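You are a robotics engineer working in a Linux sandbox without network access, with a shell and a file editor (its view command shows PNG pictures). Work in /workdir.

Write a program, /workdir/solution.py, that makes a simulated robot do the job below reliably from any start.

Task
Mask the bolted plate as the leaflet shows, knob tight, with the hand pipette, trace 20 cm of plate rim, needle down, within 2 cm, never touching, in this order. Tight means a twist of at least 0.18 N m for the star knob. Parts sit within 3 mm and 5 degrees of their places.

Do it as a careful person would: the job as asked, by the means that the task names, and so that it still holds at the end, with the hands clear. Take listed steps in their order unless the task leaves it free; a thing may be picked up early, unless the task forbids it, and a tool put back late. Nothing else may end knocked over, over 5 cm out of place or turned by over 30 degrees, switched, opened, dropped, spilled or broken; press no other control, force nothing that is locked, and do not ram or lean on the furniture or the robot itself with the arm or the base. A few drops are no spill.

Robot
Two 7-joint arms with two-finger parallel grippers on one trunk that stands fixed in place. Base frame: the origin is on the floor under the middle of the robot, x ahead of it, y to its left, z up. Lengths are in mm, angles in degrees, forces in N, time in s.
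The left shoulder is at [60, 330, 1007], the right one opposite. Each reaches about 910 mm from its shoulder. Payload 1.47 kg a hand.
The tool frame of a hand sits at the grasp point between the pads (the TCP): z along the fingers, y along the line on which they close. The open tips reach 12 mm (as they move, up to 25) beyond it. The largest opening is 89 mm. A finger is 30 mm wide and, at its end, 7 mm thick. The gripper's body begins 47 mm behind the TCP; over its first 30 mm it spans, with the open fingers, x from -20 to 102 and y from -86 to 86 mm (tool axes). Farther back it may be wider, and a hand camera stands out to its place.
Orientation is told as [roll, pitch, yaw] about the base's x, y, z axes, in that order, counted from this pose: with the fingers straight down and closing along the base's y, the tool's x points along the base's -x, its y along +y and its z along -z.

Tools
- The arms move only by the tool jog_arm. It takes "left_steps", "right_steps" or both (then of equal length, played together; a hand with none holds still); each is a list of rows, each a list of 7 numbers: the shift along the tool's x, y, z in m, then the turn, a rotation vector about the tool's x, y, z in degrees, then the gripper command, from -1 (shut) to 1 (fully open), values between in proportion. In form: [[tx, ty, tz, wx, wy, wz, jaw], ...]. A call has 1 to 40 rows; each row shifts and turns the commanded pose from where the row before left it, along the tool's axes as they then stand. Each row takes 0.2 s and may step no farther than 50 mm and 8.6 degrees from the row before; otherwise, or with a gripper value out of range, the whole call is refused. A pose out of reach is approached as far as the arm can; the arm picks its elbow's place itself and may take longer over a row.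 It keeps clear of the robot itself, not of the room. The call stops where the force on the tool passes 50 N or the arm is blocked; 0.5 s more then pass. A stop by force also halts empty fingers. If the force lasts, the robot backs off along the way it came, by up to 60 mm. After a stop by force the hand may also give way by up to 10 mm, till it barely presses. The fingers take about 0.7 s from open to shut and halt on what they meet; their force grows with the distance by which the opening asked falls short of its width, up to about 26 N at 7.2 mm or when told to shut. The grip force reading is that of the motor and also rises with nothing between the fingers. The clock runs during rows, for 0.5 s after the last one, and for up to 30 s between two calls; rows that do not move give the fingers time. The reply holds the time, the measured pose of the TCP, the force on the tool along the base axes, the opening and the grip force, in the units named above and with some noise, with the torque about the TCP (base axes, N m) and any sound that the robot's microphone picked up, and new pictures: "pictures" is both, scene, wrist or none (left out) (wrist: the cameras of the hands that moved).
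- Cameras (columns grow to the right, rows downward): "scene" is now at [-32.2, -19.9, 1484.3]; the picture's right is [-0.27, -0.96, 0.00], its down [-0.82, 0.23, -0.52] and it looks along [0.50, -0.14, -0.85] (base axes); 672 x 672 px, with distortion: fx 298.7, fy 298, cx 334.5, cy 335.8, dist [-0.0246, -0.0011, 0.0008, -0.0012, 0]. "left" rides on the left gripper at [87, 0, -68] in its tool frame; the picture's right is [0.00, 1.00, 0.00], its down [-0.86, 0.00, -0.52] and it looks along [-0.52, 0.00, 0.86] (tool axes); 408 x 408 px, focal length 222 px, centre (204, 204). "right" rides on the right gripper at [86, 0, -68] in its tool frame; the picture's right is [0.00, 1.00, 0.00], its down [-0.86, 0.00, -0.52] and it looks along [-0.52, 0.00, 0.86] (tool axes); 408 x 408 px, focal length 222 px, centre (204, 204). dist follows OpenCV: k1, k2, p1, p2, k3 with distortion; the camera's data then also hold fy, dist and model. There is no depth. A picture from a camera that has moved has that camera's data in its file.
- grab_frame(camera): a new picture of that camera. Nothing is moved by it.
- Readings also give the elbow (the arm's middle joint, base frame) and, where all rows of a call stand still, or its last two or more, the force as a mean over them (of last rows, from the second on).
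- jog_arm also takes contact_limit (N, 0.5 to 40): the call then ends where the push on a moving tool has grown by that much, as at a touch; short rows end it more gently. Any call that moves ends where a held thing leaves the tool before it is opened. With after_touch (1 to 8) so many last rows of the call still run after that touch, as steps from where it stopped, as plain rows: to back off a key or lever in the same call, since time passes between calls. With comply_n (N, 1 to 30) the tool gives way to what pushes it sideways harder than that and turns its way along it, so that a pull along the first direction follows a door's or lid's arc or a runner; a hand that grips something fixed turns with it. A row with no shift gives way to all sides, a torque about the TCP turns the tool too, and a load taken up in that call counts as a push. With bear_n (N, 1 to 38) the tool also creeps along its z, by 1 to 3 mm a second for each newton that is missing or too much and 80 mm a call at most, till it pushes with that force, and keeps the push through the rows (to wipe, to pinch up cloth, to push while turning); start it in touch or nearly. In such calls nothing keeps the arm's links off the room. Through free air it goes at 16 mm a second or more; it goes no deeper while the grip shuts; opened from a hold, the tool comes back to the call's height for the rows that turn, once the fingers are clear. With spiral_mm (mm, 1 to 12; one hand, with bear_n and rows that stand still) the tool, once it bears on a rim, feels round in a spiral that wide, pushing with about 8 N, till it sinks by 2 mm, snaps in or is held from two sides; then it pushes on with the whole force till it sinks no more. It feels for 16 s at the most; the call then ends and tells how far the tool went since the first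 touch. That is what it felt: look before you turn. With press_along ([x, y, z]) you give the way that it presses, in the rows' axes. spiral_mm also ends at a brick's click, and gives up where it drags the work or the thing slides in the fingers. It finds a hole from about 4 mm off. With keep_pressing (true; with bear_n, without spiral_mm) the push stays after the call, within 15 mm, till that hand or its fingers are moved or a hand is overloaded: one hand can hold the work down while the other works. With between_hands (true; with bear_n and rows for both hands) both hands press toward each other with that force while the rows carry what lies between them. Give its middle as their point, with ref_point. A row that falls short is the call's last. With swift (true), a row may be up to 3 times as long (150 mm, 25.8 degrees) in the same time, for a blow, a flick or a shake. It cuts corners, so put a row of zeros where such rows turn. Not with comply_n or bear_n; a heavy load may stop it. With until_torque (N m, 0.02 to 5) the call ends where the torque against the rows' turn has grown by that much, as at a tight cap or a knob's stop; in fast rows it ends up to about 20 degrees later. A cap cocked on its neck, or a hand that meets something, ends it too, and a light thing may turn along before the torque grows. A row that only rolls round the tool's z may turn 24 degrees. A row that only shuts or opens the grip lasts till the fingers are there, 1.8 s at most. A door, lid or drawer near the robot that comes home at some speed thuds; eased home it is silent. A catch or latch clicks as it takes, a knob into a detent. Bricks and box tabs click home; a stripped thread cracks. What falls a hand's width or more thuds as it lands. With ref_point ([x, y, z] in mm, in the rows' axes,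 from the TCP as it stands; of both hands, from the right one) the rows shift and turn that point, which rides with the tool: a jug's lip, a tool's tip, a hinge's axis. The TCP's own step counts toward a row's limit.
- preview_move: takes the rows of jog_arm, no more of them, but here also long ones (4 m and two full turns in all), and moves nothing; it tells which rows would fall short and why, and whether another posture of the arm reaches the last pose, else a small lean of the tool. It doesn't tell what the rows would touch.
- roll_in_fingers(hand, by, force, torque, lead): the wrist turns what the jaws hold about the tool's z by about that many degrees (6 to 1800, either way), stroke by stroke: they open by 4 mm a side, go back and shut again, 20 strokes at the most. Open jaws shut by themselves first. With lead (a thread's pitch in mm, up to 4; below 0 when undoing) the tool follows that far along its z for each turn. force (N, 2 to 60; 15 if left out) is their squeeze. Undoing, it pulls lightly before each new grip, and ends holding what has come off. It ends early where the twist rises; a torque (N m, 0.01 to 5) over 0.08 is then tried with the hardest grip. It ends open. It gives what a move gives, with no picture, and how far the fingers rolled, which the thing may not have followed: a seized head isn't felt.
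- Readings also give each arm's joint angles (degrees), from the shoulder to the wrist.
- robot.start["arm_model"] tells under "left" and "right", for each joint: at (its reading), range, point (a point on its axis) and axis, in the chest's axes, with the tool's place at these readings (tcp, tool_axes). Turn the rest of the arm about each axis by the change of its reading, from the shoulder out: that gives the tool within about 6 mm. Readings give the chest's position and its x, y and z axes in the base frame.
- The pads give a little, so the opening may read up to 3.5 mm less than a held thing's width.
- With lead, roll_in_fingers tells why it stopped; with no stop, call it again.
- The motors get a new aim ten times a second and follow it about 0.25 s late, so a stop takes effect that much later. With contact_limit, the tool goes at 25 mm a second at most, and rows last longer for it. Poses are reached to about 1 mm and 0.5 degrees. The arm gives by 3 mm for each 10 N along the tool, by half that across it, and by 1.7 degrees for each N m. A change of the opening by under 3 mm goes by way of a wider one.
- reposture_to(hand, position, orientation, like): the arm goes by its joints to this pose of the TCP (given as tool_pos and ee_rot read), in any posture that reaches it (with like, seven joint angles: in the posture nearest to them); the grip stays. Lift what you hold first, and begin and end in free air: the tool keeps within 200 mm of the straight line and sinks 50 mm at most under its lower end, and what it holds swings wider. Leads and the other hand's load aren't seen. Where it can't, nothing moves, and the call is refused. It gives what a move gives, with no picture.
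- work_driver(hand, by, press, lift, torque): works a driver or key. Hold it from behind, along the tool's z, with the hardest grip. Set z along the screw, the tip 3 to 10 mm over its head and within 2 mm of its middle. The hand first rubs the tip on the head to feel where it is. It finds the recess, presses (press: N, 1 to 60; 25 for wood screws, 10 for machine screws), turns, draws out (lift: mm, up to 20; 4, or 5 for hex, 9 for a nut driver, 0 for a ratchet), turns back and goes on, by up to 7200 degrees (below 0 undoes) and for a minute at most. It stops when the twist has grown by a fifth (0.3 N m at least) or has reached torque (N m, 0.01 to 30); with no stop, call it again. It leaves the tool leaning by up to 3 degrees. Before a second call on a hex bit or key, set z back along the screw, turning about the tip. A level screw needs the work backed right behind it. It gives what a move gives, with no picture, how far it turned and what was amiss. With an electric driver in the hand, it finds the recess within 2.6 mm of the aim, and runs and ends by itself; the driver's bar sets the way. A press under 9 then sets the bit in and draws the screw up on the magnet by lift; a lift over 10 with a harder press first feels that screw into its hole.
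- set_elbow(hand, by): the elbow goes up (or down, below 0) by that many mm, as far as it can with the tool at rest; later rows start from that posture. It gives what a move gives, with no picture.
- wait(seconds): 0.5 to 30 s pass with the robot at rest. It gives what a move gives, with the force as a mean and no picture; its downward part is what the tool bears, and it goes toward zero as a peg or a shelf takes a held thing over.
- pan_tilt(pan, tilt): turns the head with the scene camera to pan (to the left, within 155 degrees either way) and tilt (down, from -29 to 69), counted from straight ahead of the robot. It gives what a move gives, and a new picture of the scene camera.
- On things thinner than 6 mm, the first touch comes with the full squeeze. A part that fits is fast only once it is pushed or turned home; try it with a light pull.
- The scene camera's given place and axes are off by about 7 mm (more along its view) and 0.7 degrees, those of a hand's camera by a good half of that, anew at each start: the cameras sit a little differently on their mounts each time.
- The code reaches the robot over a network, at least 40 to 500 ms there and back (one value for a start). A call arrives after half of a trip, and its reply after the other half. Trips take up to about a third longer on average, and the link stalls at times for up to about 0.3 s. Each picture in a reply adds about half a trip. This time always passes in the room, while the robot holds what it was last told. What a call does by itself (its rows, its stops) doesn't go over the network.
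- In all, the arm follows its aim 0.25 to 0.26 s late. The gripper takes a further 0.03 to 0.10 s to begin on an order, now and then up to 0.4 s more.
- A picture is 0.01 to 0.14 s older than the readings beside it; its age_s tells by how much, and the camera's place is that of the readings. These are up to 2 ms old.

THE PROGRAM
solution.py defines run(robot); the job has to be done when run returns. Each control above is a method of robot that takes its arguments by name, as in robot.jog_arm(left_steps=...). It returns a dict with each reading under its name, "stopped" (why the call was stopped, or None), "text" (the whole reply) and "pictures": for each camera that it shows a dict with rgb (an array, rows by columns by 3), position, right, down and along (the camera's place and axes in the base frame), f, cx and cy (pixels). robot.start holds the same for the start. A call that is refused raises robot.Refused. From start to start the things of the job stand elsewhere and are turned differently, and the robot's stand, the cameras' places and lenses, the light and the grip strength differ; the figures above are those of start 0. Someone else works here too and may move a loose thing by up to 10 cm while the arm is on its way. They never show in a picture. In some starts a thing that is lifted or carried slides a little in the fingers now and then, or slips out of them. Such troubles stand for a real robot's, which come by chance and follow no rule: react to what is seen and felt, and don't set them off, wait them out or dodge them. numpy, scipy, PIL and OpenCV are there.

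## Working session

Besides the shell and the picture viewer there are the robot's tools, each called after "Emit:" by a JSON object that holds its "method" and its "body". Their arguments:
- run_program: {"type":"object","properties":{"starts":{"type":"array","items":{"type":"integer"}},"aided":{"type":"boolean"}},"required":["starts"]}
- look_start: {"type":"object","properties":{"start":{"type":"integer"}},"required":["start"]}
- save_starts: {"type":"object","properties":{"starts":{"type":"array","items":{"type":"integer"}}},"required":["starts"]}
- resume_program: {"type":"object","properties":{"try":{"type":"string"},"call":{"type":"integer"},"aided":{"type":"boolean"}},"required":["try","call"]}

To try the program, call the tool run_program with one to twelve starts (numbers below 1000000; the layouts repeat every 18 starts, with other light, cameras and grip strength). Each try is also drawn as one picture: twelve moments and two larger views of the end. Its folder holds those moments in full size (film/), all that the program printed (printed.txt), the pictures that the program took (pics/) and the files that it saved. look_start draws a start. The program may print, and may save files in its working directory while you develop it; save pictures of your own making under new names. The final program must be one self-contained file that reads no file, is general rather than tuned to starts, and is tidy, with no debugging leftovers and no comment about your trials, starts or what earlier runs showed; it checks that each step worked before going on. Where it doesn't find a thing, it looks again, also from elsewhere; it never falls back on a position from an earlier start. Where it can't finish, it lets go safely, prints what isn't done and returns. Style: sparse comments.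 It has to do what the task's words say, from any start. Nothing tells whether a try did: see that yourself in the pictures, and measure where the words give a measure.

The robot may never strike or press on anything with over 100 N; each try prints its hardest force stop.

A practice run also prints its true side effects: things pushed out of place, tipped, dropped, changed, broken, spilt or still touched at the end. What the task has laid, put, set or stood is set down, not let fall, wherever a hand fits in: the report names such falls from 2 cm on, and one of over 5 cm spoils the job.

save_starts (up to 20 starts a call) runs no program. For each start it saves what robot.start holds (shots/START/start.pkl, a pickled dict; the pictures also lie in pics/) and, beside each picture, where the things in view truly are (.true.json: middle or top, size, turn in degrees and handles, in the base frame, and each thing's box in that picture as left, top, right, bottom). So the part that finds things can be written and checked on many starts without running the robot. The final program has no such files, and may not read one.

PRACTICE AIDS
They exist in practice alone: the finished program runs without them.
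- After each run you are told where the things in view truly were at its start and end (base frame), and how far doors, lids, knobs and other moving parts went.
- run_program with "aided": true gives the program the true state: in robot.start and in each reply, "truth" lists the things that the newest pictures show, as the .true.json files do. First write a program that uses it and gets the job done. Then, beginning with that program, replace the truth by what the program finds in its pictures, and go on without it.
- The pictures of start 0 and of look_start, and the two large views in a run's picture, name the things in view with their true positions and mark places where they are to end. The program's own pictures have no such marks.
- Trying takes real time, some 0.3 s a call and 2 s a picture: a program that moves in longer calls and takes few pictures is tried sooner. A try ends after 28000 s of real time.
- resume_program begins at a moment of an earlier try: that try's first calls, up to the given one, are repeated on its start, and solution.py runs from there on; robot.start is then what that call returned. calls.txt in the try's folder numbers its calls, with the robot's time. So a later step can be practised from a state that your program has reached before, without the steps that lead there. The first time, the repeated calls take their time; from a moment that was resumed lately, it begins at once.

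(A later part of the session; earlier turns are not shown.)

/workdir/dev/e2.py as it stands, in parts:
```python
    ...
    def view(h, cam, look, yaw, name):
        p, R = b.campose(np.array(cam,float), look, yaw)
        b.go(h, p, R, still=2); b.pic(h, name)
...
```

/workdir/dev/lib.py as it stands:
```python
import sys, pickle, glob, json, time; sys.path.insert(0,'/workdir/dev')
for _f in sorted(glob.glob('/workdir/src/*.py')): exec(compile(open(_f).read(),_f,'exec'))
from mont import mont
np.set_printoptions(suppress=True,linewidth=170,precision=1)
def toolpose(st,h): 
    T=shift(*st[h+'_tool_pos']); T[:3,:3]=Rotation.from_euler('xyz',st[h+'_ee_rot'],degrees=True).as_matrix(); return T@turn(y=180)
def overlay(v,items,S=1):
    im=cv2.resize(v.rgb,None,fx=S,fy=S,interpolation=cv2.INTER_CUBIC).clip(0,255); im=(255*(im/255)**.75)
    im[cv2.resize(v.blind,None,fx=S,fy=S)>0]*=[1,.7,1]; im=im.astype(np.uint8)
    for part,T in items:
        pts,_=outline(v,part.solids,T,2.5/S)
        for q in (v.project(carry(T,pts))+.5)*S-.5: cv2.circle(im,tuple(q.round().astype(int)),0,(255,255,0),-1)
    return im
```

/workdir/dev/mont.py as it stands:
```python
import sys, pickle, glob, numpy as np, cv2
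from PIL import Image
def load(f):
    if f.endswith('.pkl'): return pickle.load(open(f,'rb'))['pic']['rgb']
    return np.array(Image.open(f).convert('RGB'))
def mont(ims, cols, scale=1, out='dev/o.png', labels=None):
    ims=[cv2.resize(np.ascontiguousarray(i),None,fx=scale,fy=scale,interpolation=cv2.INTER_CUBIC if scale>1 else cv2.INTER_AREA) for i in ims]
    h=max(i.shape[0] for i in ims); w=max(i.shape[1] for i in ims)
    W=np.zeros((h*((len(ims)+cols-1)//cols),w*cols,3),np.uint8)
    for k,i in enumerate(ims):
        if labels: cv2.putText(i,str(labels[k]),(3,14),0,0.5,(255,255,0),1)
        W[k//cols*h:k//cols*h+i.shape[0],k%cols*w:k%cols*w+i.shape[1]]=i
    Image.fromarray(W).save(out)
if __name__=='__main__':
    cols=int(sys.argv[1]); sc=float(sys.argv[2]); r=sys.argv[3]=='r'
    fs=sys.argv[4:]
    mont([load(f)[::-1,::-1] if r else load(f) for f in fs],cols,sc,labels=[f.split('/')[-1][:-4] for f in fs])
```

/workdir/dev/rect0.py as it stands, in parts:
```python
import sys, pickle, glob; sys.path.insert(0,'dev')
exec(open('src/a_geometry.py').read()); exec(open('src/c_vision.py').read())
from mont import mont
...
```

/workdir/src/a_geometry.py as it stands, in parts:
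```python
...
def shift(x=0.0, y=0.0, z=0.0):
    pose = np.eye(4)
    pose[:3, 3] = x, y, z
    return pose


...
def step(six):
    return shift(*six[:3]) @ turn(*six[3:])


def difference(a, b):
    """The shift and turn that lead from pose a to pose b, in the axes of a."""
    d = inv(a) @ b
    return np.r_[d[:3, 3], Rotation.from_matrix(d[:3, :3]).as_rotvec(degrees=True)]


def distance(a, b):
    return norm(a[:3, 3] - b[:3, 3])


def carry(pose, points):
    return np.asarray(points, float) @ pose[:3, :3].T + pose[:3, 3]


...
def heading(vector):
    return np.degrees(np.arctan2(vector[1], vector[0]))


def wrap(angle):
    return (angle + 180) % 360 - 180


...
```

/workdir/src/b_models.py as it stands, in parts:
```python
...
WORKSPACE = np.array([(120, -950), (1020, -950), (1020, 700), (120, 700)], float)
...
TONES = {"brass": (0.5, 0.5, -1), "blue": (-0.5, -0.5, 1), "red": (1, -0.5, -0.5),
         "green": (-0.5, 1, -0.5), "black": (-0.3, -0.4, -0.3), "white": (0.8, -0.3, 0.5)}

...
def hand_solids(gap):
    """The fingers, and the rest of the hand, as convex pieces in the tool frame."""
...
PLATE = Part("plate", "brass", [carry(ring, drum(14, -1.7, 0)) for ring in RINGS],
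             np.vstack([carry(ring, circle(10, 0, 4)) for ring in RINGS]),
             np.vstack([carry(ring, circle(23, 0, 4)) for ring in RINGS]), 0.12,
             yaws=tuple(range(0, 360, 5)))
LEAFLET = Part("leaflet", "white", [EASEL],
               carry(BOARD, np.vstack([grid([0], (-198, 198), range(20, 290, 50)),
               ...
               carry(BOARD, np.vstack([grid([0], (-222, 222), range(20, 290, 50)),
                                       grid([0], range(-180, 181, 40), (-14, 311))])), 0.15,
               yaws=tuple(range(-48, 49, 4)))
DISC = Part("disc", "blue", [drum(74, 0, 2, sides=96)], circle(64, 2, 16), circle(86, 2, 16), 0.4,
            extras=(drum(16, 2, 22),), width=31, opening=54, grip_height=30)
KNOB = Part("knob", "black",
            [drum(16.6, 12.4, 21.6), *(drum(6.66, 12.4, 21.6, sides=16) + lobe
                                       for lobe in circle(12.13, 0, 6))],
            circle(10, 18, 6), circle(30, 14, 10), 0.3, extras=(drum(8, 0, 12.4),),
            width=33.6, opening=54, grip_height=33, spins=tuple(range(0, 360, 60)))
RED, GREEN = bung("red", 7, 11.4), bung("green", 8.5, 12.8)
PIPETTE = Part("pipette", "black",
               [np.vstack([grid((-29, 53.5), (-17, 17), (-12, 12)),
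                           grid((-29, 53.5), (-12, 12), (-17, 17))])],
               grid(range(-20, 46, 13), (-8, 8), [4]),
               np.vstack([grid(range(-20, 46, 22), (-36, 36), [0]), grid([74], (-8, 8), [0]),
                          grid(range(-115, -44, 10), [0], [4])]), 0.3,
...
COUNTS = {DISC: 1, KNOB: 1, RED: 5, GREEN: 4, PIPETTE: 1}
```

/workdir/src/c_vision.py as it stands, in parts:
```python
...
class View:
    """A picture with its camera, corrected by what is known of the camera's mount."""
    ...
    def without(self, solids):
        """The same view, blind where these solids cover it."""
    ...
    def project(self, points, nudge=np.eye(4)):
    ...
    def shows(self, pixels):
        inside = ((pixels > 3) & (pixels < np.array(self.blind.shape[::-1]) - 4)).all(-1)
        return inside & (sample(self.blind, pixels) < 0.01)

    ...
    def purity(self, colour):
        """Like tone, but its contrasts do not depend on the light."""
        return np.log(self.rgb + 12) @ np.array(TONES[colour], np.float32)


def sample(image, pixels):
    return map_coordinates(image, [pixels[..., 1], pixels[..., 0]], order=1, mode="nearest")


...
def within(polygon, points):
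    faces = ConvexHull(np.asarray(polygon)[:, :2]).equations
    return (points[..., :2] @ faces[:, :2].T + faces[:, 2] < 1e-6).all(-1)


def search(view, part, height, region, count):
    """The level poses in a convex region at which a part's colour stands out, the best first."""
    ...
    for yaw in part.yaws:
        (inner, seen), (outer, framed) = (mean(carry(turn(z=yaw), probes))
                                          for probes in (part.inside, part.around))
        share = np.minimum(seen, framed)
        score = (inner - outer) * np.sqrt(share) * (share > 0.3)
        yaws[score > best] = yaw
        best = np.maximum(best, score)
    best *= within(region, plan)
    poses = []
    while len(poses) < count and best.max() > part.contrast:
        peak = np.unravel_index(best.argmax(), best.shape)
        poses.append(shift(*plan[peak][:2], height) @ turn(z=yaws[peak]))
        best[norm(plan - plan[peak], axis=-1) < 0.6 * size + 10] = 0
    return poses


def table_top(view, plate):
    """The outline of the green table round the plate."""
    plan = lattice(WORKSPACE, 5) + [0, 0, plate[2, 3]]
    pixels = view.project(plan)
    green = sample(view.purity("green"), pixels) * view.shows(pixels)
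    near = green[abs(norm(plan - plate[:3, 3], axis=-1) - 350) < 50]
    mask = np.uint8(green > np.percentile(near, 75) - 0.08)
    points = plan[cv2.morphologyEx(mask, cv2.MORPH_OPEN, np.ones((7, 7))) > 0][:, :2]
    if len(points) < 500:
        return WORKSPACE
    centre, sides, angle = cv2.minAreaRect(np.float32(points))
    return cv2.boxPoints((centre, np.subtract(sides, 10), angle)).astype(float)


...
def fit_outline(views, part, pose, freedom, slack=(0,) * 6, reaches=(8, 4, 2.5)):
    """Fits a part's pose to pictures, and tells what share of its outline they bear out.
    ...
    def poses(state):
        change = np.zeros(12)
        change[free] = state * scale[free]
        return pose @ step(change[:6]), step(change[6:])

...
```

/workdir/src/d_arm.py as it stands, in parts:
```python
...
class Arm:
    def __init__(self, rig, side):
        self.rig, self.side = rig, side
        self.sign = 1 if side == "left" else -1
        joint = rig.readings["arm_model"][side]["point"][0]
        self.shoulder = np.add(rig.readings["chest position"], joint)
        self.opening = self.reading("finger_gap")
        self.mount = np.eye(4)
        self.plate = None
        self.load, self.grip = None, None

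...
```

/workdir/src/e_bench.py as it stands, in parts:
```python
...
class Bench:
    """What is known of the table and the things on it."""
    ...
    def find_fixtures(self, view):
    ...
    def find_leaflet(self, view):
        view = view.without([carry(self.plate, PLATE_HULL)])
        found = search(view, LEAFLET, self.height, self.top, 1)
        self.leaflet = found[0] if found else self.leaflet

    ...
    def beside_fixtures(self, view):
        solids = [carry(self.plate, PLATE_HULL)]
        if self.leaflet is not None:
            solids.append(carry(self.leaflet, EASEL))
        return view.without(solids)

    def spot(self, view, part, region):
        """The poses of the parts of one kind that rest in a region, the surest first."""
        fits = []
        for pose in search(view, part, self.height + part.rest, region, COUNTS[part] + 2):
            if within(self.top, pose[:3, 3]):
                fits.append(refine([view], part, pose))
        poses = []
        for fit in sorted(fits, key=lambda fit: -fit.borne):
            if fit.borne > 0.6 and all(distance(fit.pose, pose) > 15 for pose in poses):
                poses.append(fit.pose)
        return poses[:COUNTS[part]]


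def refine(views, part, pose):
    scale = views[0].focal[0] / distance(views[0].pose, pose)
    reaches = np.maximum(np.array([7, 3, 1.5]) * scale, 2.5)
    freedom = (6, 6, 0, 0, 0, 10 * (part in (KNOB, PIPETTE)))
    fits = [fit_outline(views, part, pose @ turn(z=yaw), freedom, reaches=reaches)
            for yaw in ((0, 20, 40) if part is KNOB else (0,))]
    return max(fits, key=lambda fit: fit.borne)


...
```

Emit:
{"method": "run_program", "body": {"starts": [0,3,4,6,11,12,13,15,17], "aided": true}}

```text
start 0: the program crashed; ended at 14 s after 3 calls; force stops 0; side effects: none; picture: runs/009_start0/film.png
truly, at the start (base frame, mm): masking disc middle [495.0, 219.0, 751.0], turned -85.0 degrees; star knob middle [416.0, -610.0, 752.0], turned -111.0 degrees; masking bung middle [270.0, 282.0, 762.0], turned -89.0 degrees; masking bung middle [271.0, 234.0, 762.0], turned -89.0 degrees; masking bung middle [272.0, 186.0, 762.0], turned -89.0 degrees; masking bung middle [318.0, 283.0, 762.0], turned -89.0 degrees; masking bung middle [319.0, 235.0, 762.0], turned -89.0 degrees; masking bung middle [320.0, 187.0, 762.0], turned -89.0 degrees; masking bung middle [366.0, 285.0, 762.0], turned -89.0 degrees; masking bung middle [367.0, 237.0, 762.0], turned -89.0 degrees; masking bung middle [368.0, 189.0, 762.0], turned -89.0 degrees; hand pipette middle [343.0, -444.0, 757.0], turned -90.0 degrees; bolted seat plate middle [413.0, -150.0, 791.0], turned -90.0 degrees; plug rack middle [319.0, 235.0, 748.0], turned -89.0 degrees; leaflet middle [732.0, 76.0, 873.0], turned -102.0 degrees
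truly, at the end (base frame, mm): masking disc middle [495.0, 219.0, 751.0], turned -85.0 degrees; star knob middle [416.0, -610.0, 752.0], turned -111.0 degrees; masking bung middle [270.0, 282.0, 762.0], turned -89.0 degrees; masking bung middle [271.0, 234.0, 762.0], turned -89.0 degrees; masking bung middle [272.0, 186.0, 762.0], turned -89.0 degrees; masking bung middle [318.0, 283.0, 762.0], turned -89.0 degrees; masking bung middle [319.0, 235.0, 762.0], turned -89.0 degrees; masking bung middle [320.0, 187.0, 762.0], turned -89.0 degrees; masking bung middle [366.0, 285.0, 762.0], turned -89.0 degrees; masking bung middle [367.0, 237.0, 762.0], turned -89.0 degrees; masking bung middle [368.0, 189.0, 762.0], turned -89.0 degrees; hand pipette middle [343.0, -444.0, 757.0], turned -90.0 degrees; bolted seat plate middle [413.0, -150.0, 791.0], turned -90.0 degrees
scene plate [ 406.7 -142.7  740. ]
cpu 4 sim 12.8 pics 1
Traceback (most recent call last):
  File "solution.py", line 770, in run
    try: _run(PROXY)
         ~~~~^^^^^^^
  File "solution.py", line 743, in run
    job.survey()
    ~~~~~~~~~~^^
  File "solution.py", line 738, in survey
    self.calibrate(arm)
    ~~~~~~~~~~~~~~^^^^^
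  File "solution.py", line 713, in calibrate
    stations = [self.viewpoint(arm, target, 135, twist, lean) for twist, lean in
                ~~~~~~~~~~~~~~^^^^^^^^^^^^^^^^^^^^^^^^^^^^^^^
  File "solution.py", line 706, in viewpoint
    if arm.strain(pose) < 9 and clearance(obstacles, arm.cloud(pose, arm.opening), 40) >= 40:
                                                     ~~~~~~~~~^^^^^^^^^^^^^^^^^^^
  File "solution.py", line 522, in cloud
    points = hand_cloud(round(opening))
                        ~~~~~^^^^^^^^^
TypeError: type numpy.ndarray doesn't define __round__ method

start 3: the program crashed; ended at 16 s after 3 calls; force stops 0; side effects: none; picture: runs/009_start3/film.png
truly, at the start (base frame, mm): masking disc middle [702.0, 202.0, 751.0], turned -93.0 degrees; star knob middle [471.0, -553.0, 752.0], turned -120.0 degrees; masking bung middle [423.0, 269.0, 762.0], turned -98.0 degrees; masking bung middle [416.0, 222.0, 762.0], turned -98.0 degrees; masking bung middle [409.0, 174.0, 762.0], turned -98.0 degrees; masking bung middle [470.0, 262.0, 762.0], turned -98.0 degrees; masking bung middle [463.0, 215.0, 762.0], turned -98.0 degrees; masking bung middle [457.0, 167.0, 762.0], turned -98.0 degrees; masking bung middle [518.0, 256.0, 762.0], turned -98.0 degrees; masking bung middle [511.0, 208.0, 762.0], turned -98.0 degrees; masking bung middle [504.0, 161.0, 762.0], turned -98.0 degrees; hand pipette middle [658.0, -402.0, 757.0], turned -78.0 degrees; bolted seat plate middle [563.0, -100.0, 791.0], turned -90.0 degrees; plug rack middle [463.0, 215.0, 748.0], turned -98.0 degrees
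truly, at the end (base frame, mm): masking disc middle [702.0, 202.0, 751.0], turned -93.0 degrees; star knob middle [471.0, -553.0, 752.0], turned -120.0 degrees; masking bung middle [423.0, 269.0, 762.0], turned -98.0 degrees; masking bung middle [416.0, 222.0, 762.0], turned -98.0 degrees; masking bung middle [409.0, 174.0, 762.0], turned -98.0 degrees; masking bung middle [470.0, 262.0, 762.0], turned -98.0 degrees; masking bung middle [463.0, 215.0, 762.0], turned -98.0 degrees; masking bung middle [457.0, 167.0, 762.0], turned -98.0 degrees; masking bung middle [518.0, 256.0, 762.0], turned -98.0 degrees; masking bung middle [511.0, 208.0, 762.0], turned -98.0 degrees; masking bung middle [504.0, 161.0, 762.0], turned -98.0 degrees; hand pipette middle [658.0, -402.0, 757.0], turned -78.0 degrees; bolted seat plate middle [563.0, -100.0, 791.0], turned -90.0 degrees
scene plate [533.8 -98.3 740. ]
cpu 5 sim 15.9 pics 1
Traceback (most recent call last):
  File "solution.py", line 770, in run
    try: _run(PROXY)
         ~~~~^^^^^^^
  File "solution.py", line 743, in run
    job.survey()
    ~~~~~~~~~~^^
  File "solution.py", line 738, in survey
    self.calibrate(arm)
    ~~~~~~~~~~~~~~^^^^^
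  File "solution.py", line 713, in calibrate
    stations = [self.viewpoint(arm, target, 135, twist, lean) for twist, lean in
                ~~~~~~~~~~~~~~^^^^^^^^^^^^^^^^^^^^^^^^^^^^^^^
  File "solution.py", line 706, in viewpoint
    if arm.strain(pose) < 9 and clearance(obstacles, arm.cloud(pose, arm.opening), 40) >= 40:
                                                     ~~~~~~~~~^^^^^^^^^^^^^^^^^^^
  File "solution.py", line 522, in cloud
    points = hand_cloud(round(opening))
                        ~~~~~^^^^^^^^^
TypeError: type numpy.ndarray doesn't define __round__ method

start 4: the program crashed; ended at 16 s after 3 calls; force stops 0; side effects: none; picture: runs/009_start4/film.png
truly, at the start (base frame, mm): masking disc middle [615.0, 48.0, 751.0], turned -74.0 degrees; star knob middle [330.0, -646.0, 752.0], turned -99.0 degrees; masking bung middle [329.0, 76.0, 762.0], turned -102.0 degrees; masking bung middle [319.0, 29.0, 762.0], turned -102.0 degrees; masking bung middle [309.0, -18.0, 762.0], turned -102.0 degrees; masking bung middle [376.0, 66.0, 762.0], turned -102.0 degrees; masking bung middle [366.0, 19.0, 762.0], turned -102.0 degrees; masking bung middle [356.0, -28.0, 762.0], turned -102.0 degrees; masking bung middle [423.0, 55.0, 762.0], turned -102.0 degrees; masking bung middle [413.0, 9.0, 762.0], turned -102.0 degrees; masking bung middle [402.0, -38.0, 762.0], turned -102.0 degrees; hand pipette middle [555.0, -652.0, 757.0], turned -72.0 degrees; bolted seat plate middle [462.0, -300.0, 791.0], turned -90.0 degrees; plug rack middle [366.0, 19.0, 748.0], turned -102.0 degrees; leaflet middle [738.0, -329.0, 873.0], turned -110.0 degrees
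truly, at the end (base frame, mm): masking disc middle [615.0, 48.0, 751.0], turned -74.0 degrees; star knob middle [330.0, -646.0, 752.0], turned -99.0 degrees; masking bung middle [329.0, 76.0, 762.0], turned -102.0 degrees; masking bung middle [319.0, 29.0, 762.0], turned -102.0 degrees; masking bung middle [309.0, -18.0, 762.0], turned -102.0 degrees; masking bung middle [376.0, 66.0, 762.0], turned -102.0 degrees; masking bung middle [366.0, 19.0, 762.0], turned -102.0 degrees; masking bung middle [356.0, -28.0, 762.0], turned -102.0 degrees; masking bung middle [423.0, 55.0, 762.0], turned -102.0 degrees; masking bung middle [413.0, 9.0, 762.0], turned -102.0 degrees; masking bung middle [402.0, -38.0, 762.0], turned -102.0 degrees; hand pipette middle [555.0, -652.0, 757.0], turned -72.0 degrees; bolted seat plate middle [462.0, -300.0, 791.0], turned -90.0 degrees
scene plate [ 481.4 -302.6  740. ]
cpu 5 sim 15.5 pics 1
Traceback (most recent call last):
  File "solution.py", line 770, in run
    try: _run(PROXY)
         ~~~~^^^^^^^
  File "solution.py", line 743, in run
    job.survey()
    ~~~~~~~~~~^^
  File "solution.py", line 738, in survey
    self.calibrate(arm)
    ~~~~~~~~~~~~~~^^^^^
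  File "solution.py", line 713, in calibrate
    stations = [self.viewpoint(arm, target, 135, twist, lean) for twist, lean in
                ~~~~~~~~~~~~~~^^^^^^^^^^^^^^^^^^^^^^^^^^^^^^^
  File "solution.py", line 706, in viewpoint
    if arm.strain(pose) < 9 and clearance(obstacles, arm.cloud(pose, arm.opening), 40) >= 40:
                                                     ~~~~~~~~~^^^^^^^^^^^^^^^^^^^
  File "solution.py", line 522, in cloud
    points = hand_cloud(round(opening))
                        ~~~~~^^^^^^^^^
TypeError: type numpy.ndarray doesn't define __round__ method

start 6: the program crashed; ended at 16 s after 3 calls; force stops 0; side effects: none; picture: runs/009_start6/film.png
truly, at the start (base frame, mm): masking disc middle [489.0, 162.0, 751.0], turned -102.0 degrees; star knob middle [245.0, -436.0, 752.0], turned -70.0 degrees; masking bung middle [251.0, 233.0, 762.0], turned -88.0 degrees; masking bung middle [253.0, 185.0, 762.0], turned -88.0 degrees; masking bung middle [254.0, 137.0, 762.0], turned -88.0 degrees; masking bung middle [299.0, 235.0, 762.0], turned -88.0 degrees; masking bung middle [300.0, 187.0, 762.0], turned -88.0 degrees; masking bung middle [302.0, 139.0, 762.0], turned -88.0 degrees; masking bung middle [347.0, 237.0, 762.0], turned -88.0 degrees; masking bung middle [348.0, 189.0, 762.0], turned -88.0 degrees; masking bung middle [350.0, 141.0, 762.0], turned -88.0 degrees; hand pipette middle [469.0, -443.0, 757.0], turned -114.0 degrees; bolted seat plate middle [413.0, -150.0, 791.0], turned -90.0 degrees; plug rack middle [300.0, 187.0, 748.0], turned -88.0 degrees; leaflet middle [725.0, -33.0, 873.0], turned -100.0 degrees
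truly, at the end (base frame, mm): masking disc middle [489.0, 162.0, 751.0], turned -102.0 degrees; star knob middle [245.0, -436.0, 752.0], turned -70.0 degrees; masking bung middle [251.0, 233.0, 762.0], turned -88.0 degrees; masking bung middle [253.0, 185.0, 762.0], turned -88.0 degrees; masking bung middle [254.0, 137.0, 762.0], turned -88.0 degrees; masking bung middle [299.0, 235.0, 762.0], turned -88.0 degrees; masking bung middle [300.0, 187.0, 762.0], turned -88.0 degrees; masking bung middle [302.0, 139.0, 762.0], turned -88.0 degrees; masking bung middle [347.0, 237.0, 762.0], turned -88.0 degrees; masking bung middle [348.0, 189.0, 762.0], turned -88.0 degrees; masking bung middle [350.0, 141.0, 762.0], turned -88.0 degrees; hand pipette middle [469.0, -443.0, 757.0], turned -114.0 degrees; bolted seat plate middle [413.0, -150.0, 791.0], turned -90.0 degrees
scene plate [ 419.2 -154.   740. ]
cpu 5 sim 15.6 pics 1
Traceback (most recent call last):
  File "solution.py", line 770, in run
    try: _run(PROXY)
         ~~~~^^^^^^^
  File "solution.py", line 743, in run
    job.survey()
    ~~~~~~~~~~^^
  File "solution.py", line 738, in survey
    self.calibrate(arm)
    ~~~~~~~~~~~~~~^^^^^
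  File "solution.py", line 713, in calibrate
    stations = [self.viewpoint(arm, target, 135, twist, lean) for twist, lean in
                ~~~~~~~~~~~~~~^^^^^^^^^^^^^^^^^^^^^^^^^^^^^^^
  File "solution.py", line 706, in viewpoint
    if arm.strain(pose) < 9 and clearance(obstacles, arm.cloud(pose, arm.opening), 40) >= 40:
                                                     ~~~~~~~~~^^^^^^^^^^^^^^^^^^^
  File "solution.py", line 522, in cloud
    points = hand_cloud(round(opening))
                        ~~~~~^^^^^^^^^
TypeError: type numpy.ndarray doesn't define __round__ method

start 11: the program crashed; ended at 15 s after 3 calls; force stops 0; side effects: none; picture: runs/009_start11/film.png
truly, at the start (base frame, mm): masking disc middle [617.0, 208.0, 751.0], turned -90.0 degrees; star knob middle [420.0, -554.0, 752.0], turned -65.0 degrees; masking bung middle [281.0, 272.0, 762.0], turned -109.0 degrees; masking bung middle [265.0, 226.0, 762.0], turned -109.0 degrees; masking bung middle [250.0, 181.0, 762.0], turned -109.0 degrees; masking bung middle [326.0, 256.0, 762.0], turned -109.0 degrees; masking bung middle [311.0, 211.0, 762.0], turned -109.0 degrees; masking bung middle [295.0, 165.0, 762.0], turned -109.0 degrees; masking bung middle [372.0, 241.0, 762.0], turned -109.0 degrees; masking bung middle [356.0, 196.0, 762.0], turned -109.0 degrees; masking bung middle [341.0, 150.0, 762.0], turned -109.0 degrees; hand pipette middle [461.0, -434.0, 757.0], turned -57.0 degrees; bolted seat plate middle [413.0, -150.0, 791.0], turned -90.0 degrees; plug rack middle [311.0, 211.0, 748.0], turned -109.0 degrees
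truly, at the end (base frame, mm): masking disc middle [617.0, 208.0, 751.0], turned -90.0 degrees; star knob middle [420.0, -554.0, 752.0], turned -65.0 degrees; masking bung middle [281.0, 272.0, 762.0], turned -109.0 degrees; masking bung middle [265.0, 226.0, 762.0], turned -109.0 degrees; masking bung middle [250.0, 181.0, 762.0], turned -109.0 degrees; masking bung middle [326.0, 256.0, 762.0], turned -109.0 degrees; masking bung middle [311.0, 211.0, 762.0], turned -109.0 degrees; masking bung middle [295.0, 165.0, 762.0], turned -109.0 degrees; masking bung middle [372.0, 241.0, 762.0], turned -109.0 degrees; masking bung middle [356.0, 196.0, 762.0], turned -109.0 degrees; masking bung middle [341.0, 150.0, 762.0], turned -109.0 degrees; hand pipette middle [461.0, -434.0, 757.0], turned -57.0 degrees; bolted seat plate middle [413.0, -150.0, 791.0], turned -90.0 degrees
scene plate [ 412.3 -140.9  740. ]
cpu 5 sim 15.3 pics 1
Traceback (most recent call last):
  File "solution.py", line 770, in run
    try: _run(PROXY)
         ~~~~^^^^^^^
  File "solution.py", line 743, in run
    job.survey()
    ~~~~~~~~~~^^
  File "solution.py", line 738, in survey
    self.calibrate(arm)
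    ~~~~~~~~~~~~~~^^^^^
  File "solution.py", line 713, in calibrate
    stations = [self.viewpoint(arm, target, 135, twist, lean) for twist, lean in
                ~~~~~~~~~~~~~~^^^^^^^^^^^^^^^^^^^^^^^^^^^^^^^
  File "solution.py", line 706, in viewpoint
    if arm.strain(pose) < 9 and clearance(obstacles, arm.cloud(pose, arm.opening), 40) >= 40:
                                                     ~~~~~~~~~^^^^^^^^^^^^^^^^^^^
  File "solution.py", line 522, in cloud
    points = hand_cloud(round(opening))
                        ~~~~~^^^^^^^^^
TypeError: type numpy.ndarray doesn't define __round__ method

start 12: the program crashed; ended at 16 s after 3 calls; force stops 0; side effects: none; picture: runs/009_start12/film.png
truly, at the start (base frame, mm): masking disc middle [512.0, 129.0, 751.0], turned -91.0 degrees; star knob middle [270.0, -530.0, 752.0], turned -84.0 degrees; masking bung middle [244.0, 288.0, 762.0], turned -85.0 degrees; masking bung middle [248.0, 240.0, 762.0], turned -85.0 degrees; masking bung middle [252.0, 192.0, 762.0], turned -85.0 degrees; masking bung middle [292.0, 292.0, 762.0], turned -85.0 degrees; masking bung middle [296.0, 244.0, 762.0], turned -85.0 degrees; masking bung middle [300.0, 196.0, 762.0], turned -85.0 degrees; masking bung middle [340.0, 296.0, 762.0], turned -85.0 degrees; masking bung middle [344.0, 248.0, 762.0], turned -85.0 degrees; masking bung middle [348.0, 200.0, 762.0], turned -85.0 degrees; hand pipette middle [440.0, -471.0, 757.0], turned -72.0 degrees; bolted seat plate middle [413.0, -150.0, 791.0], turned -90.0 degrees; plug rack middle [296.0, 244.0, 748.0], turned -85.0 degrees
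truly, at the end (base frame, mm): masking disc middle [512.0, 129.0, 751.0], turned -91.0 degrees; star knob middle [270.0, -530.0, 752.0], turned -84.0 degrees; masking bung middle [244.0, 288.0, 762.0], turned -85.0 degrees; masking bung middle [248.0, 240.0, 762.0], turned -85.0 degrees; masking bung middle [252.0, 192.0, 762.0], turned -85.0 degrees; masking bung middle [292.0, 292.0, 762.0], turned -85.0 degrees; masking bung middle [296.0, 244.0, 762.0], turned -85.0 degrees; masking bung middle [300.0, 196.0, 762.0], turned -85.0 degrees; masking bung middle [340.0, 296.0, 762.0], turned -85.0 degrees; masking bung middle [344.0, 248.0, 762.0], turned -85.0 degrees; masking bung middle [348.0, 200.0, 762.0], turned -85.0 degrees; hand pipette middle [440.0, -471.0, 757.0], turned -72.0 degrees; bolted seat plate middle [413.0, -150.0, 791.0], turned -90.0 degrees
scene plate [ 398.2 -157.9  740. ]
cpu 5 sim 15.6 pics 1
Traceback (most recent call last):
  File "solution.py", line 770, in run
    try: _run(PROXY)
         ~~~~^^^^^^^
  File "solution.py", line 743, in run
    job.survey()
    ~~~~~~~~~~^^
  File "solution.py", line 738, in survey
    self.calibrate(arm)
    ~~~~~~~~~~~~~~^^^^^
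  File "solution.py", line 713, in calibrate
    stations = [self.viewpoint(arm, target, 135, twist, lean) for twist, lean in
                ~~~~~~~~~~~~~~^^^^^^^^^^^^^^^^^^^^^^^^^^^^^^^
  File "solution.py", line 706, in viewpoint
    if arm.strain(pose) < 9 and clearance(obstacles, arm.cloud(pose, arm.opening), 40) >= 40:
                                                     ~~~~~~~~~^^^^^^^^^^^^^^^^^^^
  File "solution.py", line 522, in cloud
    points = hand_cloud(round(opening))
                        ~~~~~^^^^^^^^^
TypeError: type numpy.ndarray doesn't define __round__ method

start 13: the program crashed; ended at 15 s after 3 calls; force stops 0; side effects: none; picture: runs/009_start13/film.png
truly, at the start (base frame, mm): masking disc middle [548.0, 166.0, 751.0], turned -116.0 degrees; star knob middle [249.0, -452.0, 752.0], turned -54.0 degrees; masking bung middle [258.0, 283.0, 762.0], turned -76.0 degrees; masking bung middle [269.0, 237.0, 762.0], turned -76.0 degrees; masking bung middle [280.0, 190.0, 762.0], turned -76.0 degrees; masking bung middle [305.0, 295.0, 762.0], turned -76.0 degrees; masking bung middle [316.0, 248.0, 762.0], turned -76.0 degrees; masking bung middle [327.0, 201.0, 762.0], turned -76.0 degrees; masking bung middle [351.0, 306.0, 762.0], turned -76.0 degrees; masking bung middle [362.0, 259.0, 762.0], turned -76.0 degrees; masking bung middle [374.0, 213.0, 762.0], turned -76.0 degrees; hand pipette middle [448.0, -443.0, 757.0], turned -59.0 degrees; bolted seat plate middle [413.0, -150.0, 791.0], turned -90.0 degrees; plug rack middle [316.0, 248.0, 748.0], turned -76.0 degrees; leaflet middle [705.0, -176.0, 873.0], turned -80.0 degrees
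truly, at the end (base frame, mm): masking disc middle [548.0, 166.0, 751.0], turned -116.0 degrees; star knob middle [249.0, -452.0, 752.0], turned -54.0 degrees; masking bung middle [258.0, 283.0, 762.0], turned -76.0 degrees; masking bung middle [269.0, 237.0, 762.0], turned -76.0 degrees; masking bung middle [280.0, 190.0, 762.0], turned -76.0 degrees; masking bung middle [305.0, 295.0, 762.0], turned -76.0 degrees; masking bung middle [316.0, 248.0, 762.0], turned -76.0 degrees; masking bung middle [327.0, 201.0, 762.0], turned -76.0 degrees; masking bung middle [351.0, 306.0, 762.0], turned -76.0 degrees; masking bung middle [362.0, 259.0, 762.0], turned -76.0 degrees; masking bung middle [374.0, 213.0, 762.0], turned -76.0 degrees; hand pipette middle [448.0, -443.0, 757.0], turned -59.0 degrees; bolted seat plate middle [413.0, -150.0, 791.0], turned -90.0 degrees
scene plate [ 407.7 -157.8  740. ]
cpu 5 sim 15.3 pics 1
Traceback (most recent call last):
  File "solution.py", line 770, in run
    try: _run(PROXY)
         ~~~~^^^^^^^
  File "solution.py", line 743, in run
    job.survey()
    ~~~~~~~~~~^^
  File "solution.py", line 738, in survey
    self.calibrate(arm)
    ~~~~~~~~~~~~~~^^^^^
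  File "solution.py", line 713, in calibrate
    stations = [self.viewpoint(arm, target, 135, twist, lean) for twist, lean in
                ~~~~~~~~~~~~~~^^^^^^^^^^^^^^^^^^^^^^^^^^^^^^^
  File "solution.py", line 706, in viewpoint
    if arm.strain(pose) < 9 and clearance(obstacles, arm.cloud(pose, arm.opening), 40) >= 40:
                                                     ~~~~~~~~~^^^^^^^^^^^^^^^^^^^
  File "solution.py", line 522, in cloud
    points = hand_cloud(round(opening))
                        ~~~~~^^^^^^^^^
TypeError: type numpy.ndarray doesn't define __round__ method

start 15: the program crashed; ended at 16 s after 3 calls; force stops 0; side effects: none; picture: runs/009_start15/film.png
truly, at the start (base frame, mm): masking disc middle [564.0, 171.0, 751.0], turned -118.0 degrees; star knob middle [394.0, -583.0, 752.0], turned -64.0 degrees; masking bung middle [254.0, 272.0, 762.0], turned -95.0 degrees; masking bung middle [249.0, 224.0, 762.0], turned -95.0 degrees; masking bung middle [245.0, 176.0, 762.0], turned -95.0 degrees; masking bung middle [301.0, 268.0, 762.0], turned -95.0 degrees; masking bung middle [297.0, 220.0, 762.0], turned -95.0 degrees; masking bung middle [293.0, 172.0, 762.0], turned -95.0 degrees; masking bung middle [349.0, 264.0, 762.0], turned -95.0 degrees; masking bung middle [345.0, 216.0, 762.0], turned -95.0 degrees; masking bung middle [341.0, 168.0, 762.0], turned -95.0 degrees; hand pipette middle [378.0, -461.0, 757.0], turned -118.0 degrees; bolted seat plate middle [413.0, -150.0, 791.0], turned -90.0 degrees; plug rack middle [297.0, 220.0, 748.0], turned -95.0 degrees; leaflet middle [661.0, -175.0, 873.0], turned -88.0 degrees
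truly, at the end (base frame, mm): masking disc middle [564.0, 171.0, 751.0], turned -118.0 degrees; star knob middle [394.0, -583.0, 752.0], turned -64.0 degrees; masking bung middle [254.0, 272.0, 762.0], turned -95.0 degrees; masking bung middle [249.0, 224.0, 762.0], turned -95.0 degrees; masking bung middle [245.0, 176.0, 762.0], turned -95.0 degrees; masking bung middle [301.0, 268.0, 762.0], turned -95.0 degrees; masking bung middle [297.0, 220.0, 762.0], turned -95.0 degrees; masking bung middle [293.0, 172.0, 762.0], turned -95.0 degrees; masking bung middle [349.0, 264.0, 762.0], turned -95.0 degrees; masking bung middle [345.0, 216.0, 762.0], turned -95.0 degrees; masking bung middle [341.0, 168.0, 762.0], turned -95.0 degrees; hand pipette middle [378.0, -461.0, 757.0], turned -118.0 degrees; bolted seat plate middle [413.0, -150.0, 791.0], turned -90.0 degrees
scene plate [ 411.3 -151.9  740. ]
cpu 5 sim 15.6 pics 1
Traceback (most recent call last):
  File "solution.py", line 770, in run
    try: _run(PROXY)
         ~~~~^^^^^^^
  File "solution.py", line 743, in run
    job.survey()
    ~~~~~~~~~~^^
  File "solution.py", line 738, in survey
    self.calibrate(arm)
    ~~~~~~~~~~~~~~^^^^^
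  File "solution.py", line 713, in calibrate
    stations = [self.viewpoint(arm, target, 135, twist, lean) for twist, lean in
                ~~~~~~~~~~~~~~^^^^^^^^^^^^^^^^^^^^^^^^^^^^^^^
  File "solution.py", line 706, in viewpoint
    if arm.strain(pose) < 9 and clearance(obstacles, arm.cloud(pose, arm.opening), 40) >= 40:
                                                     ~~~~~~~~~^^^^^^^^^^^^^^^^^^^
  File "solution.py", line 522, in cloud
    points = hand_cloud(round(opening))
                        ~~~~~^^^^^^^^^
TypeError: type numpy.ndarray doesn't define __round__ method

start 17: the program crashed; ended at 15 s after 3 calls; force stops 0; side effects: none; picture: runs/009_start17/film.png
truly, at the start (base frame, mm): masking disc middle [566.0, 227.0, 751.0], turned -107.0 degrees; star knob middle [341.0, -606.0, 752.0], turned -126.0 degrees; masking bung middle [256.0, 234.0, 762.0], turned -76.0 degrees; masking bung middle [268.0, 188.0, 762.0], turned -76.0 degrees; masking bung middle [280.0, 141.0, 762.0], turned -76.0 degrees; masking bung middle [303.0, 246.0, 762.0], turned -76.0 degrees; masking bung middle [314.0, 200.0, 762.0], turned -76.0 degrees; masking bung middle [326.0, 153.0, 762.0], turned -76.0 degrees; masking bung middle [349.0, 258.0, 762.0], turned -76.0 degrees; masking bung middle [361.0, 212.0, 762.0], turned -76.0 degrees; masking bung middle [373.0, 165.0, 762.0], turned -76.0 degrees; hand pipette middle [476.0, -444.0, 757.0], turned -101.0 degrees; bolted seat plate middle [413.0, -150.0, 791.0], turned -90.0 degrees; leaflet middle [693.0, -146.0, 873.0], turned -108.0 degrees; plug rack middle [314.0, 200.0, 748.0], turned -76.0 degrees
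truly, at the end (base frame, mm): masking disc middle [566.0, 227.0, 751.0], turned -107.0 degrees; star knob middle [341.0, -606.0, 752.0], turned -126.0 degrees; masking bung middle [256.0, 234.0, 762.0], turned -76.0 degrees; masking bung middle [268.0, 188.0, 762.0], turned -76.0 degrees; masking bung middle [280.0, 141.0, 762.0], turned -76.0 degrees; masking bung middle [303.0, 246.0, 762.0], turned -76.0 degrees; masking bung middle [314.0, 200.0, 762.0], turned -76.0 degrees; masking bung middle [326.0, 153.0, 762.0], turned -76.0 degrees; masking bung middle [349.0, 258.0, 762.0], turned -76.0 degrees; masking bung middle [361.0, 212.0, 762.0], turned -76.0 degrees; masking bung middle [373.0, 165.0, 762.0], turned -76.0 degrees; hand pipette middle [476.0, -444.0, 757.0], turned -101.0 degrees; bolted seat plate middle [413.0, -150.0, 791.0], turned -90.0 degrees
scene plate [ 416.  -152.6  740. ]
cpu 5 sim 15.3 pics 1
Traceback (most recent call last):
  File "solution.py", line 770, in run
    try: _run(PROXY)
         ~~~~^^^^^^^
  File "solution.py", line 743, in run
    job.survey()
    ~~~~~~~~~~^^
  File "solution.py", line 738, in survey
    self.calibrate(arm)
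    ~~~~~~~~~~~~~~^^^^^
  File "solution.py", line 713, in calibrate
    stations = [self.viewpoint(arm, target, 135, twist, lean) for twist, lean in
                ~~~~~~~~~~~~~~^^^^^^^^^^^^^^^^^^^^^^^^^^^^^^^
  File "solution.py", line 706, in viewpoint
    if arm.strain(pose) < 9 and clearance(obstacles, arm.cloud(pose, arm.opening), 40) >= 40:
                                                     ~~~~~~~~~^^^^^^^^^^^^^^^^^^^
  File "solution.py", line 522, in cloud
    points = hand_cloud(round(opening))
                        ~~~~~^^^^^^^^^
TypeError: type numpy.ndarray doesn't define __round__ method
```

```bash
cd /workdir && sed -i 's/self.opening = self.reading("finger_gap")/self.opening = self.gap/' src/d_arm.py && cat > dev/t1.py <<'E'
exec(open('/workdir/dev/lib.py').read())
ims=[]
for fn in sorted(glob.glob(sys.argv[1])):
    d=pickle.load(open(fn,'rb')); tr=d['truth']; st=d['st']
    T=lambda n:[t for t in tr if n in t['name']]
    def V(m):
        f,b=hand_solids(89); return View(d['pic'],m).without([carry(toolpose(st,h),x) for x in f+b[:1] for h in ('left','right')])
    v=V(np.eye(4)); t0=time.time(); out=fn[9:17]
    B=Bench(); B.find_fixtures(v); out+=f" plate {B.plate[:2,3]-T('plate')[0]['centre'][:2]} {time.time()-t0:.1f}s"
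    P=shift(*T('plate')[0]['centre'][:2],740)
    # mount from the known plate
    m=inv(v.pose)@P@inv(B.plate)@v.pose
    f=fit_outline([V(m)],PLATE,P,(0,)*6,(5,5,5,.5,.5,.5),reaches=(3,2)); 
    six=least_squares(lambda s:np.r_[(v.project(carry(P,PLATE.inside),step(s))-v.project(carry(B.plate,PLATE.inside))).ravel(),s/[7,7,12,.7,.7,.7]*2],np.zeros(6)).x
    v=V(step(six)); B.plate=P; B.top=table_top(v,P); B.find_leaflet(v); L=B.leaflet
    out+=f' m{six}'
    if L is not None and T('leaf'): out+=f" leaf {carry(L,[96,0,0])[:2]-T('leaflet')[0]['centre'][:2]} {wrap(heading(L[:,0])-90-T('leaflet')[0]['yaw']):.0f}"
    w=B.beside_fixtures(v); items=[(PLATE,P)]
    for part,n,off in ((DISC,'disc',0),(KNOB,'knob',0),(PIPETTE,'pipette',-48),(RED,'bung',0),(GREEN,'bung',0)):
        c=B.spot(w,part,B.top); items+=[(part,p) for p in c]
        out+=f' {part.name[:3]} '+','.join(f"{min(norm(carry(p,[off,0,0])[:2]-t['centre'][:2]) for t in T(n)):.0f}" for p in c)
    print(out,f'{time.time()-t0:.1f}s')
    im=overlay(w,items); cv2.polylines(im,[v.project(np.c_[B.top,[740]*4]).round().astype(np.int32)],True,(255,0,0)); ims.append(im[130:490,50:650])
mont(ims,3)
E
python3 dev/t1.py 'runs/009_*/v_000*'
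```

```text
start0/v plate [-6.3  7.3] 3.7s m[ 1.7 -2.6  3.5  0.3  0.2  0.4] dis 1 kno 2 pip 73 red 3,2,2,2,3 gre 3,2,2,3 9.4s
start11/ plate [-0.7  9.1] 4.1s m[ 2.7 -0.8  1.9  0.1  0.4  0. ] dis 2 kno 689 pip  red 2,1,1,1,1 gre 1,2,1,1 10.3s
start12/ plate [-14.8  -7.9] 3.5s m[-3.3 -3.8  4.6  0.4 -0.5  0. ] dis 1 kno 3 pip 415 red 2,2,2,1,2 gre 2,2,2,2 8.7s
start13/ plate [-5.3 -7.8] 3.8s m[-2.6 -1.   1.2  0.1 -0.4 -0.2] dis 3 kno  pip 6 red 5,5,4,5,4 gre 4,5,4,4 9.4s
start15/ plate [-1.7 -1.9] 3.8s m[-0.7 -0.1  0.6  0.  -0.1 -0.2] dis 4 kno 5 pip 6 red 5,4,4,4,4 gre 4,4,5,4 8.8s
start17/ plate [ 3.  -2.6] 3.5s m[-0.6  1.4 -1.  -0.1 -0.1 -0.5] dis 5 kno 6 pip 3 red 1,2,1,1,2 gre 1,1,2,2 8.8s
start3/v plate [-29.2   1.7] 3.5s m[-0.9 -7.  13.1  0.9 -0.2 -0. ] dis 10 kno 16 pip 341 red 11,12,11,11,12 gre 10,9,11,10 8.2s
start4/v plate [19.4 -2.6] 3.7s m[ 0.8  4.8 -8.1 -0.6  0.3  0.2] dis 9 kno 676 pip  red 11,11,11,12,12 gre 10,10,8,12 9.7s
start6/v plate [ 6.2 -4. ] 3.1s m[-0.8  1.8 -3.8 -0.3 -0.1  0.3] dis 1 kno  pip 3 red 3,3,2,3,2 gre 2,3,2,2 8.5s
```

View /workdir/dev/o.png

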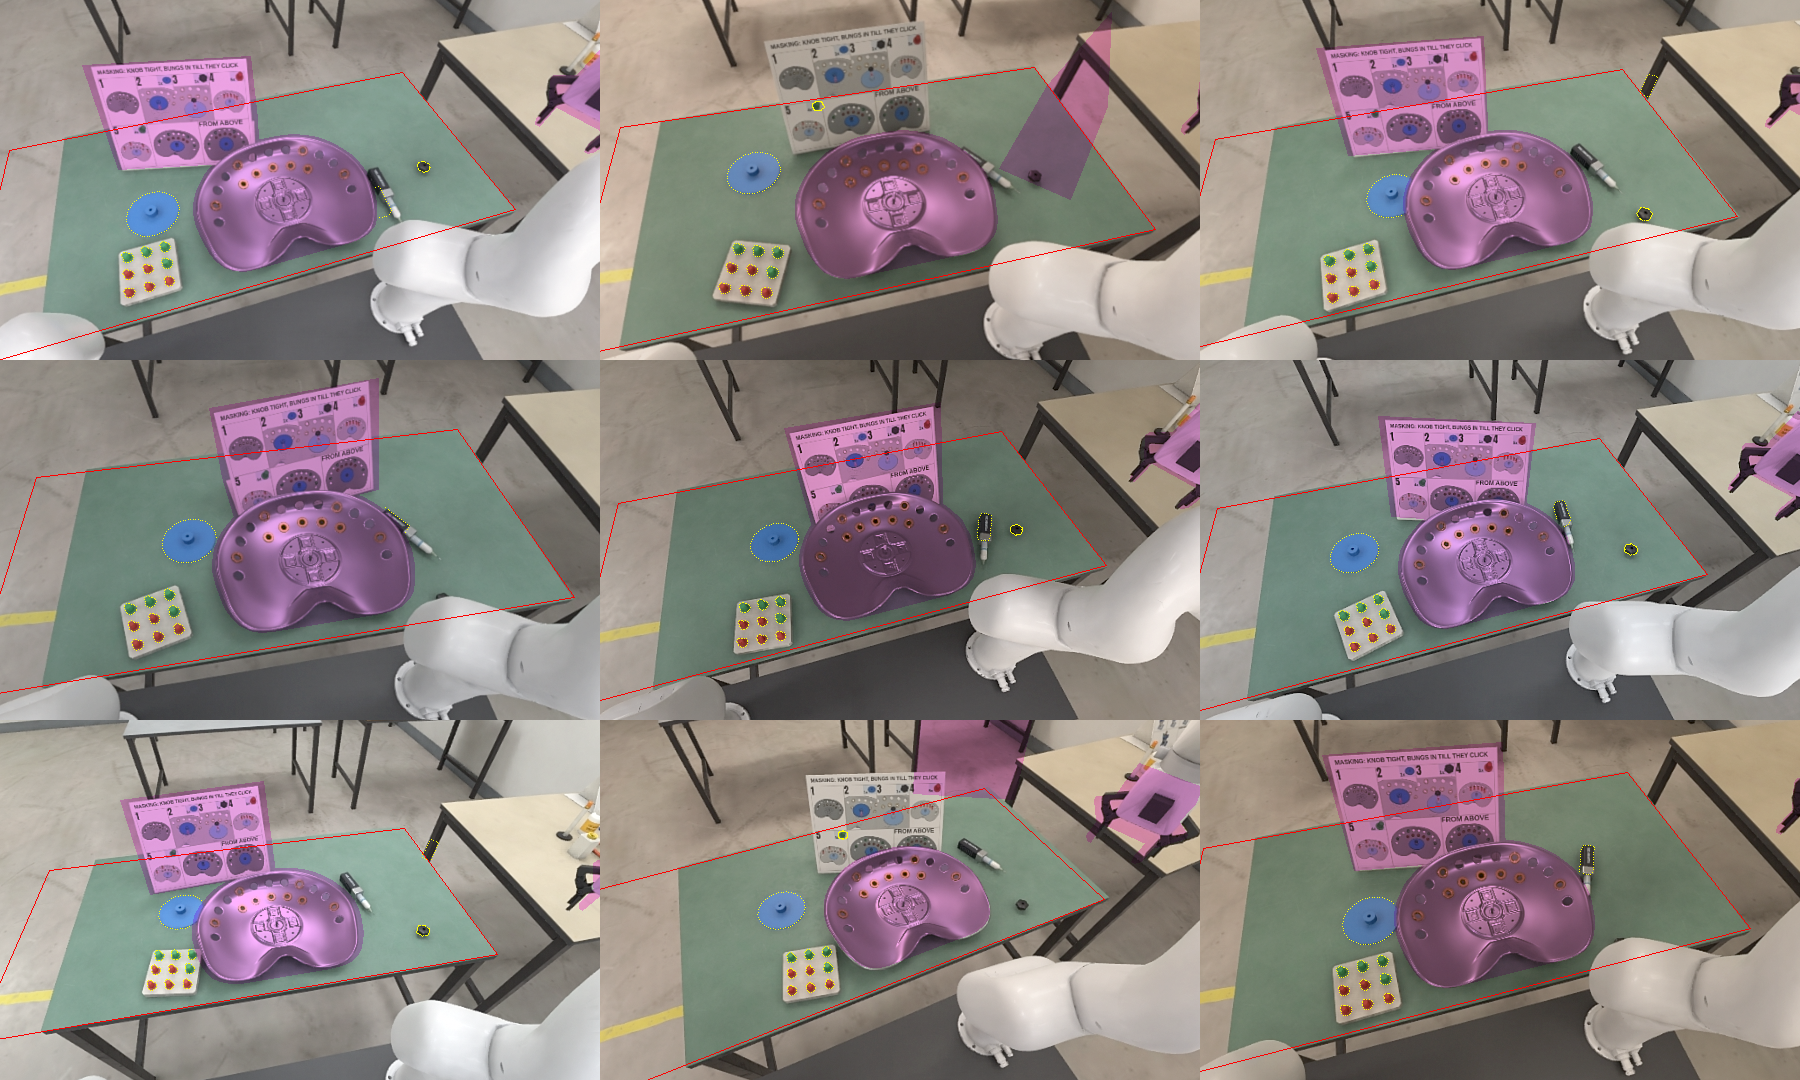

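```bash
cd /workdir && python3 - <<'E'
s=open('src/c_vision.py').read()
s=s.replace('''    green = sample(view.purity("green"), pixels) * view.shows(pixels)
''','''    green = sample(-view.purity("bare"), pixels) * view.shows(pixels)
''').replace('''    mask = np.uint8(green > np.percentile(near, 75) - 0.08)
''','''    mask = np.uint8(green > 0.55 * np.percentile(near, 75))
''').replace('''def table_top(view, plate):
    """The outline of the green table round the plate."""''','''def inset(polygon, margin):
    centre, sides, angle = cv2.minAreaRect(np.float32(polygon))
    return cv2.boxPoints((centre, np.subtract(sides, 2 * margin), angle)).astype(float)


def table_top(view, plate):
    """The outline of the green table round the plate."""''').replace('''    if len(points) < 500:
        return WORKSPACE
    centre, sides, angle = cv2.minAreaRect(np.float32(points))
    return cv2.boxPoints((centre, np.subtract(sides, 10), angle)).astype(float)
''','''    return inset(points, 10) if len(points) > 5000 else WORKSPACE
''')
open('src/c_vision.py','w').write(s)
s=open('src/b_models.py').read()
s=s.replace('''"black": (-0.3, -0.4, -0.3), "white": (0.8, -0.3, 0.5)}''','''"black": (-0.3, -0.4, -0.3), "paper": (2, -1.8, 0.1),
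         "bare": (1, -1, 0)}''').replace('"leaflet", "white"','"leaflet", "paper"').replace("(-14, 311))])), 0.15","(-14, 311))])), 0.08")
open('src/b_models.py','w').write(s)
s=open('src/e_bench.py').read()
s=s.replace("LEAFLET, self.height, self.top, 1)","LEAFLET, self.height, inset(self.top, 90), 1)")
a=s.index("        fits = []\n"); b=s.index("def refine")
s=s[:a]+'''        poses = []
        for rough in search(view, part, self.height + part.rest, region, COUNTS[part] + 3):
            if len(poses) < COUNTS[part] and within(self.top, rough[:3, 3]):
                fit = refine([view], part, rough)
                apart = all(distance(fit.pose, pose) > 15 for pose in poses)
                if apart and fit.borne > (0.45 if part is PIPETTE else 0.68):
                    poses.append(fit.pose)
        return poses


'''+s[b:]
open('src/e_bench.py','w').write(s)
s=open('dev/t1.py').read()
a=s.index("    six=least"); b=s.index("B.plate=P")
s=s[:a]+"    m=m@f.mount; six=difference(np.eye(4),m); v=V(m); "+s[b:]
s=s.replace("(5,5,5,.5,.5,.5)","(8,8,15,.7,.7,.7)").replace("(DISC,'disc',0),(KNOB,'knob',0),(PIPETTE,'pipette',-48)","(DISC,'disc',0),(PIPETTE,'pipette',-48),(KNOB,'knob',0)")
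s=s.replace("if L is not None and T('leaf'):","tr+=[t for t in json.load(open('shots/%d/pics/000_scene.true.json'%(int(fn.split('start')[1].split('/')[0])%18))) if 'leaf' in t['name']]\n    if L is not None and T('leaf'):")
open('dev/t1.py','w').write(s)
E
python3 dev/t1.py 'runs/009_*/v_000*'; grep -n "pip\|T \[" runs/007_start0/printed.txt | tail -3 | cut -c1-250; tail -8 runs/007_start0/calls.txt | cut -c1-400;  python3 -c "
import pickle
for k in '012': s=pickle.load(open(f'runs/007_start0/v_p{k}.pkl','rb'))['st']; print(s['right_tool_pos'],s['right_ee_rot'],s['right_force'],s['right_torque'])"
```

```text
57:>> tug t 501.8 rel [ -0.4   0.3 -27.1] F [-0.9 -0.   0.2] mean None T [-0.01, 0.0, 0.01] gap 0.2 heard None 
59:>> open t 503.4 rel [ -0.3   0.2 -27.1] F [0.8 0.6 0.4] mean [-0.22, -0.01, 0.17] T [0.02, -0.02, -0.02] gap 30.1 heard None 
74:    b.go(h,[395,-444,800],R,step=10); b.go(h,[395,-480,950],R); b.pic(h,'p2'); b.truth('pip')
190 509.1 s grab_frame
191 511.5 s jog_arm
192 512.9 s jog_arm
193 513.3 s grab_frame
194 514.8 s jog_arm
195 516.5 s jog_arm
196 517.0 s grab_frame
197 517.6 s grab_frame
[394.8, -444.5, 830.7] [-0.2, -0.4, 179.9] [-0.2, -0.4, 0.2] [0.01, 0.06, -0.02]
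[394.6, -444.7, 781.8] [0.2, -0.1, 180.0] [-0.9, -0.1, 0.1] [0.08, 0.03, 0.0]
[395.3, -480.3, 950.1] [-0.3, 0.0, 179.9] [0.8, 0.4, -3.7] [-0.04, -0.03, -0.01]Traceback (most recent call last):
  File "/workdir/dev/t1.py", line 16, in <module>
    tr+=[t for t in json.load(open('shots/%d/pics/000_scene.true.json'%(int(fn.split('start')[1].split('/')[0])%18))) if 'leaf' in t['name']]
                                                                                                                                   ~^^^^^^^^
TypeError: string indices must be integers, not 'str'
```

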